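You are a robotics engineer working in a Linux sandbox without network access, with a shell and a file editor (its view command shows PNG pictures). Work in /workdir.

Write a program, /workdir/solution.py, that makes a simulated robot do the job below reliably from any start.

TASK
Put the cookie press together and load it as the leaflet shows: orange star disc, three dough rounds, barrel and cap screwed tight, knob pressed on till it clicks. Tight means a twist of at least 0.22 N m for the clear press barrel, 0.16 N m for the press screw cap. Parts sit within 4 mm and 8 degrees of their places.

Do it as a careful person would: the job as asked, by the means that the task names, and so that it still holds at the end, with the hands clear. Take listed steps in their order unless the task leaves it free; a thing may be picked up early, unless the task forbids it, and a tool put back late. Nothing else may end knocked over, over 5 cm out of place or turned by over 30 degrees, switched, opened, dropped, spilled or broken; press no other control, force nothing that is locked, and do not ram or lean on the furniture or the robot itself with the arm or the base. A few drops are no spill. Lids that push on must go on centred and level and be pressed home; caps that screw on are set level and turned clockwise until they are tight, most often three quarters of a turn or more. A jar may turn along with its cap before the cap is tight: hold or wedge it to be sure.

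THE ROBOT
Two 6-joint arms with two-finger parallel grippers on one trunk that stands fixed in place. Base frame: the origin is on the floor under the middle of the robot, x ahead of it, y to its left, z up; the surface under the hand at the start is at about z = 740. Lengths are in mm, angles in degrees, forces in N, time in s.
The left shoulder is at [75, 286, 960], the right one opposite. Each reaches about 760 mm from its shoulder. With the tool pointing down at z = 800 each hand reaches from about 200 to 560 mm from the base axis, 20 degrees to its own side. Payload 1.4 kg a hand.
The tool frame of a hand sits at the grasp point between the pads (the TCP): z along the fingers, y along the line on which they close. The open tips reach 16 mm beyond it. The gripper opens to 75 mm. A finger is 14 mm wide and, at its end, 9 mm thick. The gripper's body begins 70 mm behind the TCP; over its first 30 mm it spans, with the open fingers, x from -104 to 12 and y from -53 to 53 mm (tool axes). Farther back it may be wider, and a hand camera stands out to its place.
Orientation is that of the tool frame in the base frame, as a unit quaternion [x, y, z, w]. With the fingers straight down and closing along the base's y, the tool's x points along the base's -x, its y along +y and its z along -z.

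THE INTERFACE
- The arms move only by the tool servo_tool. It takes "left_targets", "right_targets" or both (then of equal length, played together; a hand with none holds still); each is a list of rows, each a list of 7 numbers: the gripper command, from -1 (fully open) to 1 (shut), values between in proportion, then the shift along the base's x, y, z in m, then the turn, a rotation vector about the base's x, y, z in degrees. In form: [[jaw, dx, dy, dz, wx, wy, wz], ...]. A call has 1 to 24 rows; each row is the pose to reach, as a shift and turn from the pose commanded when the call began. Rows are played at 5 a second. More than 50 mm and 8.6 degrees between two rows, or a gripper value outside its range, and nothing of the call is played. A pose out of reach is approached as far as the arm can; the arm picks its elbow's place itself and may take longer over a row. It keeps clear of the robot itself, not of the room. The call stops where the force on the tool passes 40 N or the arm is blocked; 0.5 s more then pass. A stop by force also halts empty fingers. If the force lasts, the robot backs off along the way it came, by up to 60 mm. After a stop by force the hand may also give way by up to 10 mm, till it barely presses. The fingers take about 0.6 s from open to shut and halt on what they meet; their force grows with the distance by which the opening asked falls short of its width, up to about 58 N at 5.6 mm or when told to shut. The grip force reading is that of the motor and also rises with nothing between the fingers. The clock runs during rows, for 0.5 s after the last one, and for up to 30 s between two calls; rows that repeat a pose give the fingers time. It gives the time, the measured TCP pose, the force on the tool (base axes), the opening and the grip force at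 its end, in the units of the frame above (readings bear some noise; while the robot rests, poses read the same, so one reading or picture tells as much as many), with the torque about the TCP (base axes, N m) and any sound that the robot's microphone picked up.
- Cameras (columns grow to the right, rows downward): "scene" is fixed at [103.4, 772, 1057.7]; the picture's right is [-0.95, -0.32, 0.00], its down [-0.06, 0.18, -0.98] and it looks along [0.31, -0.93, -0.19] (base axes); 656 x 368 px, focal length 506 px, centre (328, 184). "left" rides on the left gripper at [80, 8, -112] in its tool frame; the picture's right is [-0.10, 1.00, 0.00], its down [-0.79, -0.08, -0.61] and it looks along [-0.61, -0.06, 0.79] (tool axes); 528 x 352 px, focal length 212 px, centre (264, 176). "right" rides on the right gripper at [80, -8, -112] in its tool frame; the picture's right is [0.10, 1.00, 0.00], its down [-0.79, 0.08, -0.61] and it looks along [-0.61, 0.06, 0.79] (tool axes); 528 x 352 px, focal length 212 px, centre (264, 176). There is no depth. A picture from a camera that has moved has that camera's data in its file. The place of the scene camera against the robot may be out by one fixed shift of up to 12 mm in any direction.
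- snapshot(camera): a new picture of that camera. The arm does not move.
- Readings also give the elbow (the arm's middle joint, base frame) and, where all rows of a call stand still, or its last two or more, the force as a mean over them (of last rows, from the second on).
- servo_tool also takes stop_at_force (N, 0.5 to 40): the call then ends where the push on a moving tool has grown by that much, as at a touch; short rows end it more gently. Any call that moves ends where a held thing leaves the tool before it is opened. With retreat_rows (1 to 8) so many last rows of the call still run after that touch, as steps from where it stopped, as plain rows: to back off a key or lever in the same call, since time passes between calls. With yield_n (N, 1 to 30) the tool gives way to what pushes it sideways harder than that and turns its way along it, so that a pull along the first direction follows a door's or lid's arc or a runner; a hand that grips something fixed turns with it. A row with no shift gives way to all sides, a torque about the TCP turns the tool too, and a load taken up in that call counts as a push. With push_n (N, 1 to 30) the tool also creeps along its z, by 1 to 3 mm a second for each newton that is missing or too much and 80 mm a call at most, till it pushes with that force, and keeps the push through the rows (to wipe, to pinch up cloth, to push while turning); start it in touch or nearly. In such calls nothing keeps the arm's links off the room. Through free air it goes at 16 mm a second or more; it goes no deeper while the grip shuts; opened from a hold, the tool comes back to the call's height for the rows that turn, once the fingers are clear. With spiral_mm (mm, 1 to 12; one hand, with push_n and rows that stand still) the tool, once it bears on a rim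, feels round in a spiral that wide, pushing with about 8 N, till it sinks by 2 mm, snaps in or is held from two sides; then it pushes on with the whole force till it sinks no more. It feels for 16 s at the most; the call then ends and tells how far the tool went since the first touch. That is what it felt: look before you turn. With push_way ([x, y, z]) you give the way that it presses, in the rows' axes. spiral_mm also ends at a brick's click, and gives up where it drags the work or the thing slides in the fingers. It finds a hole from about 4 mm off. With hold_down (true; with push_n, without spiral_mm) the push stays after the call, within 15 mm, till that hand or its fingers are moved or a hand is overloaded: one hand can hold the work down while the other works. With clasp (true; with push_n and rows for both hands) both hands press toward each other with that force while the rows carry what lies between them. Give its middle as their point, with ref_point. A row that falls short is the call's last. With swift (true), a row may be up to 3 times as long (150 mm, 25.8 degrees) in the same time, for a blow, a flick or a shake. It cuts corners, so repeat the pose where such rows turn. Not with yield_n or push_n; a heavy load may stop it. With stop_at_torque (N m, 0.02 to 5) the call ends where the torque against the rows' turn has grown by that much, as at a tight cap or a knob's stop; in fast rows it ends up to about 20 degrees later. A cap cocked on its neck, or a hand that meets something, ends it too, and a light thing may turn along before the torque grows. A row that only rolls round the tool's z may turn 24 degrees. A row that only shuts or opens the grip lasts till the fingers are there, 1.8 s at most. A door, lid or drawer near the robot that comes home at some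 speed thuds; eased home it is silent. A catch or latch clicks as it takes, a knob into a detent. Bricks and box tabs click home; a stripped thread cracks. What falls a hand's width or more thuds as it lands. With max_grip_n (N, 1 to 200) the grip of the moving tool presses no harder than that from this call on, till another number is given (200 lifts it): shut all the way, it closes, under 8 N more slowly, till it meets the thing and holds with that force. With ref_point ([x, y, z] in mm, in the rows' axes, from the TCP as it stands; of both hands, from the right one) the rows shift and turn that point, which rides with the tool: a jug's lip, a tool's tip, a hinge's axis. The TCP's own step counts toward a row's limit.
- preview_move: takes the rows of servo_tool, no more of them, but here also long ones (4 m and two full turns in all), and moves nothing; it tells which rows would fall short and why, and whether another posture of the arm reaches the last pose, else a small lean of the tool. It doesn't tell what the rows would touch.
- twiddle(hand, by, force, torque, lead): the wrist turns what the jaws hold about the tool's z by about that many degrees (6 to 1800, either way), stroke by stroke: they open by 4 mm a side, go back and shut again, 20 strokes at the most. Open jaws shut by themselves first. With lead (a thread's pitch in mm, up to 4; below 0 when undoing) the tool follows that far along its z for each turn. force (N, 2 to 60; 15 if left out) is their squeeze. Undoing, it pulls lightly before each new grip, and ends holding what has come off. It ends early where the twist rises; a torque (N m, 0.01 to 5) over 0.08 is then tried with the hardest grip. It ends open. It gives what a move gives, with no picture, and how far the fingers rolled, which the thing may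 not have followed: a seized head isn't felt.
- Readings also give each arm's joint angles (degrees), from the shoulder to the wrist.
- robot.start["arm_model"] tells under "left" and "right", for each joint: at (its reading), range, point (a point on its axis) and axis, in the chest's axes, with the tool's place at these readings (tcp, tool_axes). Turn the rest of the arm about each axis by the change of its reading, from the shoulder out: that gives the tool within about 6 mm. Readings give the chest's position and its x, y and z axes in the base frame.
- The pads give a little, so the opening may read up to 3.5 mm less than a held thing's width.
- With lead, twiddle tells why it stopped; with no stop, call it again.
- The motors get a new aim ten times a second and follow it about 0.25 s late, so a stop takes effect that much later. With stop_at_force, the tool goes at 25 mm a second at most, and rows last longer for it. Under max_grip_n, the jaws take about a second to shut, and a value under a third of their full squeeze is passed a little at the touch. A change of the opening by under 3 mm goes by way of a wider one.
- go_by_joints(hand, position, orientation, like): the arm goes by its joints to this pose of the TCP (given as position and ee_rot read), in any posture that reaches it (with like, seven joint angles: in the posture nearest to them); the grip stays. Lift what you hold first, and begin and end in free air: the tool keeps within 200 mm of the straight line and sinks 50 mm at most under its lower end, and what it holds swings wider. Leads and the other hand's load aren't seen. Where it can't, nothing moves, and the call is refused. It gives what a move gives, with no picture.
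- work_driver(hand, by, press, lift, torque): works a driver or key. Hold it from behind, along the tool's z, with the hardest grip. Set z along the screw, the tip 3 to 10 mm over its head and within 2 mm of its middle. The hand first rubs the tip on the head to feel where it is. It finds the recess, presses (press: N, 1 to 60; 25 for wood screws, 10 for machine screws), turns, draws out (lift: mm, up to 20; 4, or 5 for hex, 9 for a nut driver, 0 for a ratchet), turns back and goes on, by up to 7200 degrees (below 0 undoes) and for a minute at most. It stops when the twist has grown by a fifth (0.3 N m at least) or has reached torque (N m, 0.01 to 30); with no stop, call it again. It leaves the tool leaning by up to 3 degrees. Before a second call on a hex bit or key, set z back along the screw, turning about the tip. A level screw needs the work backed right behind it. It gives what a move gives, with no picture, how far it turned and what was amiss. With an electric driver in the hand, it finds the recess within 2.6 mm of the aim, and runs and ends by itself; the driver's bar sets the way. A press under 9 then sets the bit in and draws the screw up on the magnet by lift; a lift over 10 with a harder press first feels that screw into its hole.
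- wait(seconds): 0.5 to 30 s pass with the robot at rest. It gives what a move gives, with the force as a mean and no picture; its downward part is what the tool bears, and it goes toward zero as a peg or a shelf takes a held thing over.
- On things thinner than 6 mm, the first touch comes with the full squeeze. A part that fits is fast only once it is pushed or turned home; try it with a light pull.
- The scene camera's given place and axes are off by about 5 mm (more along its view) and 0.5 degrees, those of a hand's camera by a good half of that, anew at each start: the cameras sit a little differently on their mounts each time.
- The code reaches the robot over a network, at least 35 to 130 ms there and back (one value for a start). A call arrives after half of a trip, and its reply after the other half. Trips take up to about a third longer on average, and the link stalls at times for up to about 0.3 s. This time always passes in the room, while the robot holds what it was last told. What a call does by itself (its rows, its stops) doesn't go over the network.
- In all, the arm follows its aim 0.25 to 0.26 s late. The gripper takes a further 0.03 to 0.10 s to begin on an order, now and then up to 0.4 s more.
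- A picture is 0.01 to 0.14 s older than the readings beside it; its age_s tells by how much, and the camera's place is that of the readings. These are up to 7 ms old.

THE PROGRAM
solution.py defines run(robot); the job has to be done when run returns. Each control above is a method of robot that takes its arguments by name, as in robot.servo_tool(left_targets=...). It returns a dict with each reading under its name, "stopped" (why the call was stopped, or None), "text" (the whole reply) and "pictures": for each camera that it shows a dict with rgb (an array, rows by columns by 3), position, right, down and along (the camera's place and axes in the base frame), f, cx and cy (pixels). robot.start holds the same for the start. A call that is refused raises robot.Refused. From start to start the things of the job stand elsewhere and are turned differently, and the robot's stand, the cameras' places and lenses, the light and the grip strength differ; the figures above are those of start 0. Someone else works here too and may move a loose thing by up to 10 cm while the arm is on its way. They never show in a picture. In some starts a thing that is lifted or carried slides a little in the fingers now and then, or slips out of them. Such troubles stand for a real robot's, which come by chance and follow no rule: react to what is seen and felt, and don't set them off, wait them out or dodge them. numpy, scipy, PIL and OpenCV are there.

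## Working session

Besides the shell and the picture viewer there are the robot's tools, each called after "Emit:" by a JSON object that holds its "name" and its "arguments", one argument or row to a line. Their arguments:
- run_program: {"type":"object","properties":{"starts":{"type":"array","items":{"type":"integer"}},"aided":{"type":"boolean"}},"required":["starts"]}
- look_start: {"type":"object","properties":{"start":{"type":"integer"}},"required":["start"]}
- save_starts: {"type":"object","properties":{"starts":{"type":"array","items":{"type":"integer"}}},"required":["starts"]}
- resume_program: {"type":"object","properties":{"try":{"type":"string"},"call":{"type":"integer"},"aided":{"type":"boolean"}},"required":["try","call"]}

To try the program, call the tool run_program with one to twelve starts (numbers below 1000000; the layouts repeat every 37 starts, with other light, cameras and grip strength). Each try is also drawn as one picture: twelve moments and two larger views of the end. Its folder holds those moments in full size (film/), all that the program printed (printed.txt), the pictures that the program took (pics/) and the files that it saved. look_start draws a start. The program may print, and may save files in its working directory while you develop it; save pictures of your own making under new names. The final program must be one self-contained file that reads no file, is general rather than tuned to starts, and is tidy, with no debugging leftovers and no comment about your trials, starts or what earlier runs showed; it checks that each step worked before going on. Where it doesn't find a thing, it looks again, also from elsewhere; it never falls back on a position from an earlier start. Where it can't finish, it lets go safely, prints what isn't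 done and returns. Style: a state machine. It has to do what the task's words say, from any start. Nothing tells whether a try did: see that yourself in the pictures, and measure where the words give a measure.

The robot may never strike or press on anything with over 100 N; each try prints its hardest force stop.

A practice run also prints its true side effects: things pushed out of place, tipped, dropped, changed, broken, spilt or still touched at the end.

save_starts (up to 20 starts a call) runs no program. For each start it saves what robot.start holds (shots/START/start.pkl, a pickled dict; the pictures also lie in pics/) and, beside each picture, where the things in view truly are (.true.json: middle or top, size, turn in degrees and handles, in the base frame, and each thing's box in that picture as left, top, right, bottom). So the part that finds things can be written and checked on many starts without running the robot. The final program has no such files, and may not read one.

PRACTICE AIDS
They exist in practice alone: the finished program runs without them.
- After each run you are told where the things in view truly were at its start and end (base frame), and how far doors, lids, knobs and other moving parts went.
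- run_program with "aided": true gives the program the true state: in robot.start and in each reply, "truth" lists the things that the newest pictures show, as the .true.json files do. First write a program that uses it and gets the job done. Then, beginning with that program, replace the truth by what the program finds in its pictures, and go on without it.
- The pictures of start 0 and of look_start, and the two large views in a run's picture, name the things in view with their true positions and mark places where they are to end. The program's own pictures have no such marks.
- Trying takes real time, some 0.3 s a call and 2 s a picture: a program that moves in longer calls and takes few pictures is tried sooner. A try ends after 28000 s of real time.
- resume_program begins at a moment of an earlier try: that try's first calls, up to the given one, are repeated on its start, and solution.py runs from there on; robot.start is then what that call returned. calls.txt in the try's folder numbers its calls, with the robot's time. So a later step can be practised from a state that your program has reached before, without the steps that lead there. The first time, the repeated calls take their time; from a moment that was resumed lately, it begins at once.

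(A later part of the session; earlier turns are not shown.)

```bash
cd /workdir; sed -n 341,650p src/g_job.py
```

```text
        """Move a part that stands unevenly or far out to a place where it can be gripped well."""
        part, handling = self.part, HANDLING[self.part.kind]
        if self.moves > 4:
            raise Trouble(f"there is no good place for the {part.kind.name}")
        if self.best_grip(part, handling) is None and part.body.shape.height > 20:
            handling = handling.stretched()
        if self.best_grip(part, handling) is None:
            return self.make_room
        self.lift(part, self.take(part, lambda: self.best_grip(part, handling)))
        self.set_down()
        self.moves += 1
        return self.stage

    def make_room(self):
        """Get at a part that can't be gripped, by moving a tall neighbour or else by sliding it."""
        for thing in self.world.things:
            if thing.kind in (BARREL, PLUNGER) and 0 < apart(thing.body.foot, self.part.body.foot) < 130:
                if self.best_grip(thing, HANDLING[thing.kind]):
                    self.part = thing
                    return self.relocate
        if self.part.body.shape.height > 25:
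            raise Trouble(f"there is no way to take the {self.part.kind.name}")
        return self.draw_near

    def draw_near(self):
        """Press the fingertips on a flat part that is too far out to grip, and slide it closer."""
        part = self.part
        grip = self.approach(part, lambda: self.planner.rake(part, self.hands))
        hand = grip.hand
        hand.glide(*grip.pose(part.body), 8)
        hand.sink(10)
        back = hand.facing(part.body.foot)[:, 0]
        hand.servo([(distance * back, np.zeros(3)) for distance in range(3, 67, 3)])
        hand.withdraw(HOVER)
        if self.confirm(hand.look(), part):
            raise Trouble(f"the {part.kind.name} didn't come closer")
        return self.stage

    def line_up(self):
        """Hold the part just over the press, centred on it by the camera."""
        hand, step, press = self.hand, self.step, self.press
        heights = step.release, step.mouth + step.gap
        if self.planner.delivery(hand, self.leaned(), press.body.foot, heights, press)[1] is None:
            heights = step.release, step.mouth + 16
        if not self.hold_over(press, self.leaned(), heights):
            self.misses += 1
            if self.misses > 4:
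                raise Trouble("the press doesn't stay put")
            return self.line_up
        pose = self.over_press(step.mouth + 6, -2 if step.lean else 0)
        hand.glide(*pose, 5)
        hand.settle(*pose)
        return self.insert

    def insert(self):
        """Let the part sink into its place, and tell by how low it gets whether it has gone in."""
        hand, step = self.hand, self.step
        self.world.unpin(self.press)
        self.link.heard = ""
        hand.sink(max(4, hand.carried.foot[2] - TABLE - step.release))
        height = hand.carried.foot[2] - TABLE
        if self.press_home(hand) if step.kind is KNOB else height < step.release + 4 or self.has_caught(hand):
            self.stage = self.inspect
            if step.lean:
                return self.tuck
            self.let_go(hand, 9 if step.kind is KNOB else 5)
            return self.stage
        if abs(height - step.mouth) < 6:
            hand.deepen(height - step.mouth)
        hand.glide(*self.over_press(step.mouth + 14), 6)
        self.misses += 1
        if self.misses > 2:
            raise Trouble(f"the {step.kind.name} doesn't go in")
        return self.line_up

    def tuck(self):
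        """Draw the ring along by the disc's dipped edge, which centres the two, and let the disc fall in."""
        hand = self.hand
        height = hand.carried.foot[2] - TABLE + 2.5
        hand.ease_off()
        hand.glide(*self.over_press(height, 7), 1.5)
        self.shift_press(hand.carried.middle)
        self.let_go(hand, 0, 7)
        return self.inspect

    def press_home(self, hand):
        """Press the knob harder, once it is over the stem; True if it has clicked."""
        for force in (14, 24):
            if "snap" not in self.link.heard and hand.carried.foot[2] - TABLE < self.step.mouth - 1:
                hand.sink(5, force)
        return "snap" in self.link.heard

    def has_caught(self, hand):
        """Whether a screw part is on its thread after all, in which case the press rises with it."""
        if not self.step.twist:
            return False
        tcp, axes = hand.pose
        for _ in range(2):
            hand.glide(tcp + 32 * UP, axes, 6)
        body, quality = self.world.match(hand.inspect_load(), self.press.kind, self.press.body, 7)
        if quality > World.SURE and apart(body.foot, self.press.body.foot) < 5:
            return False
        hand.sink(32)
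        return abs(hand.carried.foot[2] - TABLE - self.step.release) < 4

    def inspect(self):
        """See that the part is at its place, and look for it on the table if it isn't."""
        step, press = self.step, self.press
        height = step.release if step.twist else step.seat
        self.restack(height)
        view = self.visit(press)
        self.world.learn(view)
        self.world.measure(view, press)
        body = Body(step.kind.shape, press.body.foot + height * UP)
        if step.kind in (DISC, COCOA, VANILLA):
            there = view.filling(body, press.body.foot + step.mouth * UP) is step.kind
        else:
            twists = np.vstack([level_shifts(2), shifts((UP, 3))])
            there = view.fit(body, twists, [Body(self.before.shape, press.body.foot)])[1] > 0.3
        if there:
            self.stage = self.run_down if step.twist else self.feel_disc if step.kind is DISC else self.advance
            return self.stage
        self.restack()
        if self.confirm(view, press):
            self.part.body, self.part.fallen = Body(step.kind.shape, press.body.foot), True
            self.seek(self.part)
            self.world.things.append(self.part)
            self.stage = self.fetch
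        self.restack(height if self.stage == self.inspect else None)
        raise Trouble(f"the {step.kind.name} isn't at its place")

    def feel_disc(self):
        """Feel with two spread fingertips, turned one way and then across, whether the disc lies flat."""
        hand, top = self.use(self.main), self.step.seat + DISC.shape.height + TIP
        foot, obstacles = self.press.body.foot, self.planner.obstacles(self.press)
        ways = {swing: [(foot + (top + gap) * UP, hand.facing(foot, swing)) for gap in (30, 16, 0)]
                for swing in Planner.SWINGS}
        costs = {swing: self.planner.strain(hand, poses, 18, obstacles, 12) for swing, poses in ways.items()}
        hand.open(18)
        flat = True
        for wanted in (-45, 45):
            swing = min(ways, key=lambda other: costs[other] + abs(other - wanted) / 4)
            if costs[swing] == math.inf:
                raise Trouble("the fingers can't get at the disc")
            above, near, _ = ways[swing]
            self.travel(hand, *above)
            hand.glide(*near, 8)
            hand.sink(16)
            flat = flat and hand.pose[0][2] - TABLE < top + 4
            hand.glide(*above, 8)
        hand.withdraw(25)
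        self.stage = self.advance if flat else self.free_disc
        if not flat:
            raise Trouble("the disc doesn't lie flat")
        return self.stage

    def free_disc(self):
        """Lower the ring over the knob, whose top lifts the jammed disc and lets it settle flat."""
        def choose():
            return self.best_grip(ring, HANDLING[RING], knob.body.foot, (13, 115), choosy=self.moves < 2)

        ring, site = self.press, self.press.body.foot
        knob = self.part = next(thing for thing in self.world.things if thing.kind is KNOB)
        if knob.doubt > 1 or choose() is None:
            return self.relocate
        self.lift(ring, self.take(ring, choose))
        hand = self.hand
        if self.hold_over(knob, hand.load, (13, 115)):
            pose = upright(hand, hand.load, knob.body.foot + 34 * UP, self.swing)
            hand.glide(*pose, 5)
            hand.settle(*pose)
            hand.glide(pose[0] - 21 * UP, pose[1], 3)
            hand.glide(pose[0] + 20 * UP, pose[1], 3)
            self.stage = self.feel_disc
        self.set_down(site)
        return self.stage

    def run_down(self):
        """Screw the part most of the way down while the press stands on the table."""
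        for _ in range(2):
            hand = self.take(self.press, self.screwing_grip).hand
            for _ in range(2):
                hand.screw(WIND, 14, push_n=8, push_way=list(-UP))
            self.shift_press(hand.pose[0])
            self.let_go(hand, 9)
        self.restack(self.step.seat + 1)
        self.stage = self.tighten
        return self.stage

    def tighten(self):
        """Lift the press, hold its ring with the other hand and turn the part till it is tight."""
        hand, holder = self.main, self.other(self.main)
        self.lift(self.press, self.take(self.press, self.screwing_grip))
        site = self.press.body.foot
        place, pitch = self.planner.meeting(hand, holder)
        self.travel(hand, *upright(hand, hand.load, place, WIND))
        hand.inspect_load()
        self.hold_ring(holder, hand.carried, pitch)
        tight = self.twist(hand)
        self.free_ring(holder)
        if tight:
            self.restack(self.step.seat)
            self.stage = self.advance
        self.set_down(site)
        if not tight:
            raise Trouble(f"the {self.step.kind.name} isn't tight yet")
        return self.stage

    def hold_ring(self, holder, press, pitch):
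        ring = press.foot + 12 * UP
        axes = holder.facing(ring, 0, pitch)
        holder.open()
        self.world.things.append(Thing(self.press.kind, press))
        try:
            self.travel(holder, ring - 90 * axes[:, 2], axes)
        finally:
            self.world.things.pop()
        holder.glide(ring - 50 * axes[:, 2], axes)
        holder.glide(ring - 4 * axes[:, 2], axes, 5)
        holder.settle(ring - 4 * axes[:, 2], axes, within=1.5)
        holder.grip(200)
        if not -4.5 < holder.width - HANDLING[RING].width < 1.5:
            raise Trouble("the fingers missed the ring")

    def free_ring(self, holder):
        holder.open()
        tcp, axes = holder.pose
        holder.glide(tcp - 86 * axes[:, 2], axes)
        self.park(holder)

    def twist(self, hand):
        """Turn clockwise as far as the wrist goes; True once the torque is well past the step's."""
        def left():
            return WIND + hand.side * hand.q[5]

        friction = 0.0
        while left() > 5:
            angle = min(66.0, left())
            if not hand.screw(angle, int(angle / 3), stop_at_torque=0.15):
                break
            friction = np.clip(hand.reading("torque")[2], 0.05, 0.2)
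        while left() > -4:
            hand.screw(2.5, rest=1)
            if hand.reading("torque")[2] > self.step.twist + 0.25 + max(friction, 0.05):
                return True
        return False

    def advance(self):
        self.done, self.troubles, self.moves = self.done + 1, 0, 0
        self.planner.failed.clear()
        self.stage = self.fetch if self.done < len(STEPS) else self.finish
        return self.stage

    def finish(self):
        """See that the press still stands, and take the hands away."""
        self.confirm(self.visit(self.press), self.press)
        self.park(self.hand)

    def recover(self):
        """Free the hands, stand on the table what they hold, find what they lost and try again."""
        hand, holder = self.hand, self.other(self.hand)
        if apart(holder.pose[0], hand.pose[0]) < 150:
            self.free_ring(holder)
        if hand.load is not None:
            self.set_down()
        else:
            hand.open(hand.width + 26)
            hand.withdraw(HOVER)
        if self.carrying:
            thing, self.carrying = self.carrying, None
            if thing is not self.press and apart(hand.lost.foot, self.press.body.foot) < 15:
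                self.stage = self.inspect
                return self.stage
            self.stand(thing, hand.lost.middle)
            thing.fallen = True
        for thing in self.world.things:
            if thing.fallen:
                self.retrieve(thing)
        if self.press:
            self.confirm(self.visit(self.press), self.press)
        return self.set_upright

    def set_upright(self):
        """Turn a toppled part up by a quarter turn of the hand, till all of them stand."""
        thing = next((thing for thing in self.world.things if thing.fallen), None)
        if thing is None:
            return self.stage
        self.lift(thing, self.take(thing, lambda: self.righting(thing, thing.body)[1]))
        self.set_down()
        self.moves += 1
        if self.moves > 8:
            raise Trouble(f"the {thing.kind.name} keeps falling over")
        return self.set_upright

    def give_up(self):
        """Let go of everything safely, and tell what isn't done."""
            self.recover()
            if self.hand.load is not None:
                self.hand.sink(self.hand.carried.foot[2] - TABLE)
                self.let_go(self.hand)
            self.park(self.hand)
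        print("not done:", ", ".join(step.kind.name for step in STEPS[self.done:]) or "the last look at the press")


def run(robot):
    Job(robot).run()
```

```bash
cd /workdir; cat dev/harness.py dev/flips.py dev/show.py dev/stub.py dev/build.sh; ls runs | tail -30; ls runs/059_start5
```

```text
import sys,time,pickle,copy,functools,traceback; sys.path.insert(0,'/workdir/dev')
import press as P
from press import *
np.set_printoptions(precision=1,suppress=True,linewidth=200)
NAMES={'orange disc':'orange','blue disc':'blue cl','yellow disc':'yellow fl','cocoa round':'cocoa','vanilla round':'vanilla','knob':'press knob','cap':'screw cap','ring':'foot ring','plunger':'plunger','barrel':'barrel','press':'foot ring'}
class S: n=0;t=0;truth=[];job=None;state='';recs=[];f=None;calls=[];seen=[]
def log(*a): print(f'{S.n} t{S.t:.0f}',*a,file=S.f,flush=True)
def true_of(name,near):
    T=[t for t in S.truth if NAMES[name] in t['name']]
    return min(T,key=lambda t:np.linalg.norm(np.array(t['centre'])-near)) if T else None
def show(t): return 'none' if t is None else f"{[int(x) for x in t['centre']]} y{t.get('yaw',0):.0f} T{t.get('tilt')} z{t['foot_top_z'][0]:.0f}"
class Rec:
    def __init__(s,r): s.r=r;s.start=r.start;s.Refused=r.Refused
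    def __getattr__(s,n):
        def g(**k):
            o=getattr(s.r,n)(**k);S.n+=1;S.t=o.get('t',S.t)
            if o.get('truth'): S.truth=o['truth']
            S.calls.append((S.n,S.state,n,k,{a:b for a,b in o.items() if a not in('pictures','text')}))
            if n=='servo_tool':
                S.job.link.now=o
                h='left' if 'left_targets' in k else 'right';opt={a:b for a,b in k.items() if 'targets' not in a and a!='push_way'}
                ex={a:b for a,b in o.items() if a in('heard',) or 'since' in a}
                if o['stopped'] or ex or set(opt)-{'stop_at_force'} or S.state in('insert','tighten'):
                    H=S.job.hands[h=='right'];p,R=H.pose
                    log('   .',h[0],opt,'foot' if H.load else 'tcp',H.carried.foot if H.load else p,'yaw%.0f'%bearing([R[1,1],-R[0,1]]),'F',H.reading('wrist_force'),'Tz',o[h+'_torque'][2],'w',H.width,(o['stopped'] or '')[:90],ex or '')
            return o
        return g
def slim(v):
    v=copy.copy(v);v.name=v.hand.name;v.hand=None;v.sightings=[];return v
def hook(cls,name):
    def deco(f):
        old=getattr(cls,name);new=lambda *a,**k:f(old,*a,**k);new.__name__=new.__qualname__=name;setattr(cls,name,new)
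    return deco
def part_name():
    J=S.job;return (J.carrying or J.press).kind.name
@hook(World,'measure')
def _(old,W,view,thing,*a):
    prior=thing.body;r=old(W,view,thing,*a);t=true_of(thing.kind.name,thing.body.middle)
    q=W.match(view,thing.kind,thing.body,1,W.others(thing))[1]
    S.recs.append(dict(tag='measure',n=S.n,state=S.state,done=S.job.done,kind=thing.kind,prior=prior,body=thing.body,others=W.others(thing),truth=S.truth,ok=r))
    s=''
    if view.load is not None and t:
        b=view.load.placed(view.tcp,view.tool);u=true_of(part_name(),b.middle)
        if u:
            e=(b.middle-thing.body.foot)-(np.array(u['centre'])-[*t['centre'][:2],740]);a=view.tool[:,1]
            s=f"ERR {part_name()[:3]} {view.hand.name[0]} out {e@np.cross(a,UP):.1f} side {e@a:.1f} z {e[2]:.1f} pitch {pitch_of(view.load):.0f} T{u['tilt']}"
    log('  measure',thing.kind.name,r,'q%.2f'%q,thing.body.foot,'moved',thing.body.foot-prior.foot,'true',show(t),s)
    return r
@hook(Hand,'inspect_load')
def _(old,H,*a):
    prior=H.load;v=old(H,*a);b=H.load
    S.recs.append(dict(tag='load',n=S.n,state=S.state,done=S.job.done,prior=prior,body=b,truth=S.truth))
    if b is not prior: log('  LOAD',b.foot,'d',b.middle-prior.middle,'pitch %.1f d%.1f'%(pitch_of(b),pitch_of(b)-pitch_of(prior)),'w',H.width,'true',show(true_of(part_name(),H.carried.middle)))
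    return v
@hook(Hand,'look')
def _(old,H):
    v=old(H);S.seen.append((dict(tag='look',n=S.n,state=S.state,done=S.job.done,truth=S.truth,press=S.job.press and (S.job.press.kind,S.job.press.body)),v,v.load))
    return v
@hook(Hand,'settle')
def _(old,H,tcp,axes,**k):
    n=S.n;e=H.pose[0]-tcp;r=old(H,tcp,axes,**k);log('  settle',e,'->',H.pose[0]-tcp,S.n-n,'calls');return r
@hook(Hand,'sink')
def _(old,H,*a,**k):
    r=old(H,*a,**k)
    if H.load: log('  SUNK',part_name(),'to %.1f'%(H.carried.foot[2]-740),'want',S.job.step.release if S.state=='insert' else 0)
    return r
@hook(World,'trace')
def _(old,W,thing,*a):
    r=old(W,thing,*a);log('  TRACE',thing.kind.name,r,thing.body.foot,'true',show(true_of(thing.kind.name,thing.body.middle)));return r
@hook(View,'filling')
def _(old,v,*a):
    r=old(v,*a);log('  filling',r and r.name);return r
STATES=[n for n in vars(Job)][list(vars(Job)).index('survey'):]
def dump(J):
    rb,J.link.robot=J.link.robot,None;rg=[(v.rgb,v.free) for v in J.world.views]
    for v in J.world.views: v.rgb=v.free=None
    pickle.dump(J,open(f'job_{S.n}.pkl','wb'));J.link.robot=rb
    for v,(a,b) in zip(J.world.views,rg): v.rgb,v.free=a,b
for name in STATES:
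    if callable(getattr(Job,name)) and getattr(Job,name).__code__.co_argcount==1:
        def f(old,J,name=name):
            S.state=name
            if name!='advance': log(name.upper(),J.step.kind.name if J.done<len(STEPS) else '')
            if name in('fetch','tighten','run_down','recover','place_ring','finish'): dump(J)
            if name=='fetch' and J.done>=S.until: return None
            try: return old(J)
            except Trouble as e: log('TROUBLE',e);raise
            except Exception as e: log('TROUBLE Error',repr(e));traceback.print_exc(file=S.f);raise
        hook(Job,name)(f)
def go(robot,until=99,resume=None,state=None,n=0):
    S.f=open('log.txt','w');S.until=until;rb=Rec(robot);S.n=n
    try:
        if resume:
            J=pickle.load(open(resume,'rb'));J.link.robot=rb;J.link.now=robot.start;S.job=J;vars(J.planner).setdefault('failed',[]);J.run(getattr(J,state))
        else: J=S.job=Job(rb);J.run()
        log('END',J.done);print('done',J.done,'t',S.t,'cpu %.0f'%time.process_time())
    except Exception: traceback.print_exc(file=S.f);S.f.flush();print(traceback.format_exc()[-600:])
    finally:
        for r,v,_ in S.seen:
            w=slim(v);w.rgb=cv2.imencode('.png',w.rgb)[1];w.free=cv2.imencode('.png',w.free)[1];S.recs.append(dict(r,view=w))
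        pickle.dump((S.recs,S.calls),open('recs.pkl','wb'))
"""dev: lay parts down or turn them over on purpose, then have the program right them"""
from harness import *
import harness
def quarter(J,t,goal):
    """turn t to tilt goal"""
    Pl=J.planner;H=HANDLING[t.kind];b=t.body
    H=H.toppled(b) if b.toppled else H._replace(beyond=8,height=max(12,H.lying or H.height))
    def choose():
        b=t.body;best=(math.inf,None);ob=Pl.obstacles(t)
        for h,a,p in itertools.product(J.hands,(0,180) if b.toppled else range(0,360,15),range(-35,51,5)):
            g=Grip(h,attitude(bearing(b.axes[:,2])+a,p),H)
            if -43<pitch_of(stand_in(b.within(*g.pose(b)),goal))<58: best=cheapest([best,(Pl.access(g,b,ob),g)])
        return best[1]
    if choose() is None: log('NO GRIP',t.kind.name);return False
    J.lift(t,J.take(t,choose));h=J.hand;px=stand_in(h.load,goal)
    for place in Pl.spots(t,h,J.main):
        def sequel(pose):
            c=J.righting(t,h.load.placed(*pose))[0]
            return c if c<90 else math.inf
        c,sw=Pl.delivery(h,px,place,(0,35),sequel=sequel if 180 in t.kind.shape.tilts and goal<150 else lambda p:S.rng.uniform(0,25))
        if sw is not None: break
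    else: J.set_down();return False
    J.travel(h,*upright(h,px,place+35*UP,sw));h.glide(*upright(h,px,place+12*UP,sw),6);h.sink(12)
    t.body=min(t.kind.shape.postures(np.append(h.carried.middle[:2],740)),key=lambda b:-b.axes[:,2]@h.carried.axes[:,2]);t.fallen=True
    J.world.things.append(t);J.let_go(h);v=J.visit(t);note(J,t);J.world.measure(v,t);return True
def note(J,t):
    S.seen[-1][0].update(things=[(x.kind,x.body) for x in J.world.things if x is not t],kind=t.kind,prior=t.body)
@hook(World,'examine')
def _(old,W,thing,views,*a):
    note(S.job,thing);t0=time.process_time();q,b=old(W,thing,views,*a)
    log('  EXAMINE',thing.kind.name,'q%.2f'%q,b.middle,'T%.0f h%.0f'%(b.tilt,bearing(b.axes[:,2])),'true',show(true_of(thing.kind.name,b.middle)),'%.0fs'%(time.process_time()-t0));return q,b
def collect(robot):
    S.f=open('log.txt','w');S.until=99;rb=Rec(robot);J=S.job=Job(rb)
    S.rng=rng=np.random.default_rng(int(abs(robot.start['left_position'][0])*100))
    try:
        J.survey();J.main=J.planner.site(J.press,J.hands)[1];J.stage=None
        for kind in [CAP,(RING,KNOB)[rng.integers(2)],COCOA,(BARREL,PLUNGER)[rng.integers(2)]]:
            t=min((t for t in J.world.things if t.kind is kind),key=lambda t:abs(t.body.foot[0]-430));S.state='drop';J.moves=J.troubles=0
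            try:
                if not quarter(J,t,kind.shape.tilts[0] if kind is PLUNGER else 90): continue
                if 180 in kind.shape.tilts: quarter(J,t,180)
                for k,v in zip(range(3),J.scout(J.hand)): note(J,t)
            except Trouble as e: log('TROUBLE (setup)',e)
            t.body=Body(kind.shape,np.append(t.body.middle[:2]+rng.normal(size=2)*20,740));t.fallen=True
            J.run(J.recover);log('RESULT',kind.name,show(true_of(kind.name,t.body.middle)),t.fallen)
            if t.fallen: break
        dump(J);log('END')
    except Exception: traceback.print_exc(file=S.f);S.f.flush();print(traceback.format_exc()[-600:])
    finally:
        for r,v,_ in S.seen:
            w=slim(v);w.rgb=cv2.imencode('.png',w.rgb)[1];w.free=cv2.imencode('.png',w.free)[1];S.recs.append(dict(r,view=w))
        pickle.dump((S.recs,S.calls),open('recs.pkl','wb'))
"""python3 dev/show.py run n1 n2 ... : crops of the recorded views with fitted contours"""
import sys,pickle; sys.path.insert(0,'/workdir/dev')
from press import *
def load(run):
    R,C=pickle.load(open(f'/workdir/runs/{run}/recs.pkl','rb'));V={}
    for r in R:
        if r['tag']=='look': v=V[r['n']]=r['view'];v.rgb=cv2.imdecode(v.rgb,-1);v.free=cv2.imdecode(v.free,-1)
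    for r in R: r['view']=V.get(r['n'])
    return R,C
def crop(v,bodies,centre=None,half=70,scale=3,label=''):
    c=v.project(bodies[0].middle if centre is None else centre)
    M=np.float32([[scale,0,-(c[0]-half-.5)*scale-.5],[0,scale,-(c[1]-half-.5)*scale-.5]])
    im=cv2.warpAffine(v.rgb[...,::-1],M,(int(2*half*scale),)*2,flags=cv2.INTER_CUBIC)
    for b,col in zip(bodies,[(0,255,0),(255,0,255),(0,255,255)]):
        for p in (v.project(b.contour(v.eye)[0])-c+half)*scale: 
            x,y=int(p[0]),int(p[1])
            if 0<=x<im.shape[1]-1 and 0<=y<im.shape[0]-1: im[y:y+2,x:x+1]=col
    cv2.putText(im,label,(3,14),0,.5,(0,0,255),1);return im
def sheet(ims,cols=4):
    cols=min(cols,len(ims));ims=ims+[ims[0]*0]*(-len(ims)%cols);cv2.imwrite('/workdir/tmp/m.png',np.vstack([np.hstack(ims[i:i+cols]) for i in range(0,len(ims),cols)]))
if __name__=='__main__':
    ims=[];full=False
    for a in sys.argv[1:]:
        if a=='full': full=True;continue
        if 'start' in a: R=load(a)[0];run=a;continue
        rs=[r for r in R if r['n']==int(a)];v=rs[0]['view']
        bs=[r['body'] if r['tag']=='measure' else r['body'].placed(v.tcp,v.tool) for r in rs if 'body' in r][::-1]
        if full: ims.append(v.rgb[...,::-1].copy());cv2.putText(ims[-1],f"{run[-7:]} {a}",(3,14),0,.5,(0,0,255),1)
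        else: ims.append(crop(v,bs,None if bs else v.tcp+v.tool[:,2]*30,label=f"{run[-7:]} {a} {rs[0]['state']}",half=65,scale=2.5))
    sheet(ims,2 if full else 4)
import sys; sys.path.insert(0,'/workdir/dev')
from harness import go
def run(robot): go(robot)
cd /workdir; cat src/[a-z]_*.py > dev/press.py
052_start29
053_start100
053_start101
053_start102
053_start103
053_start104
053_start105
053_start106
053_start107
053_start108
053_start109
053_start110
053_start111
054_start0
054_start1
054_start30
054_start32
054_start5
054_start6
055_start1
056_start1
056_start2
056_start3
057_start30
058_start1
058_start6
059_start0
059_start1
059_start5
059_start6
calls.txt
film
film.png
job_144.pkl
job_186.pkl
job_243.pkl
job_288.pkl
job_349.pkl
job_61.pkl
job_78.pkl
log.txt
pics
printed.txt
recs.pkl
solution.py
```

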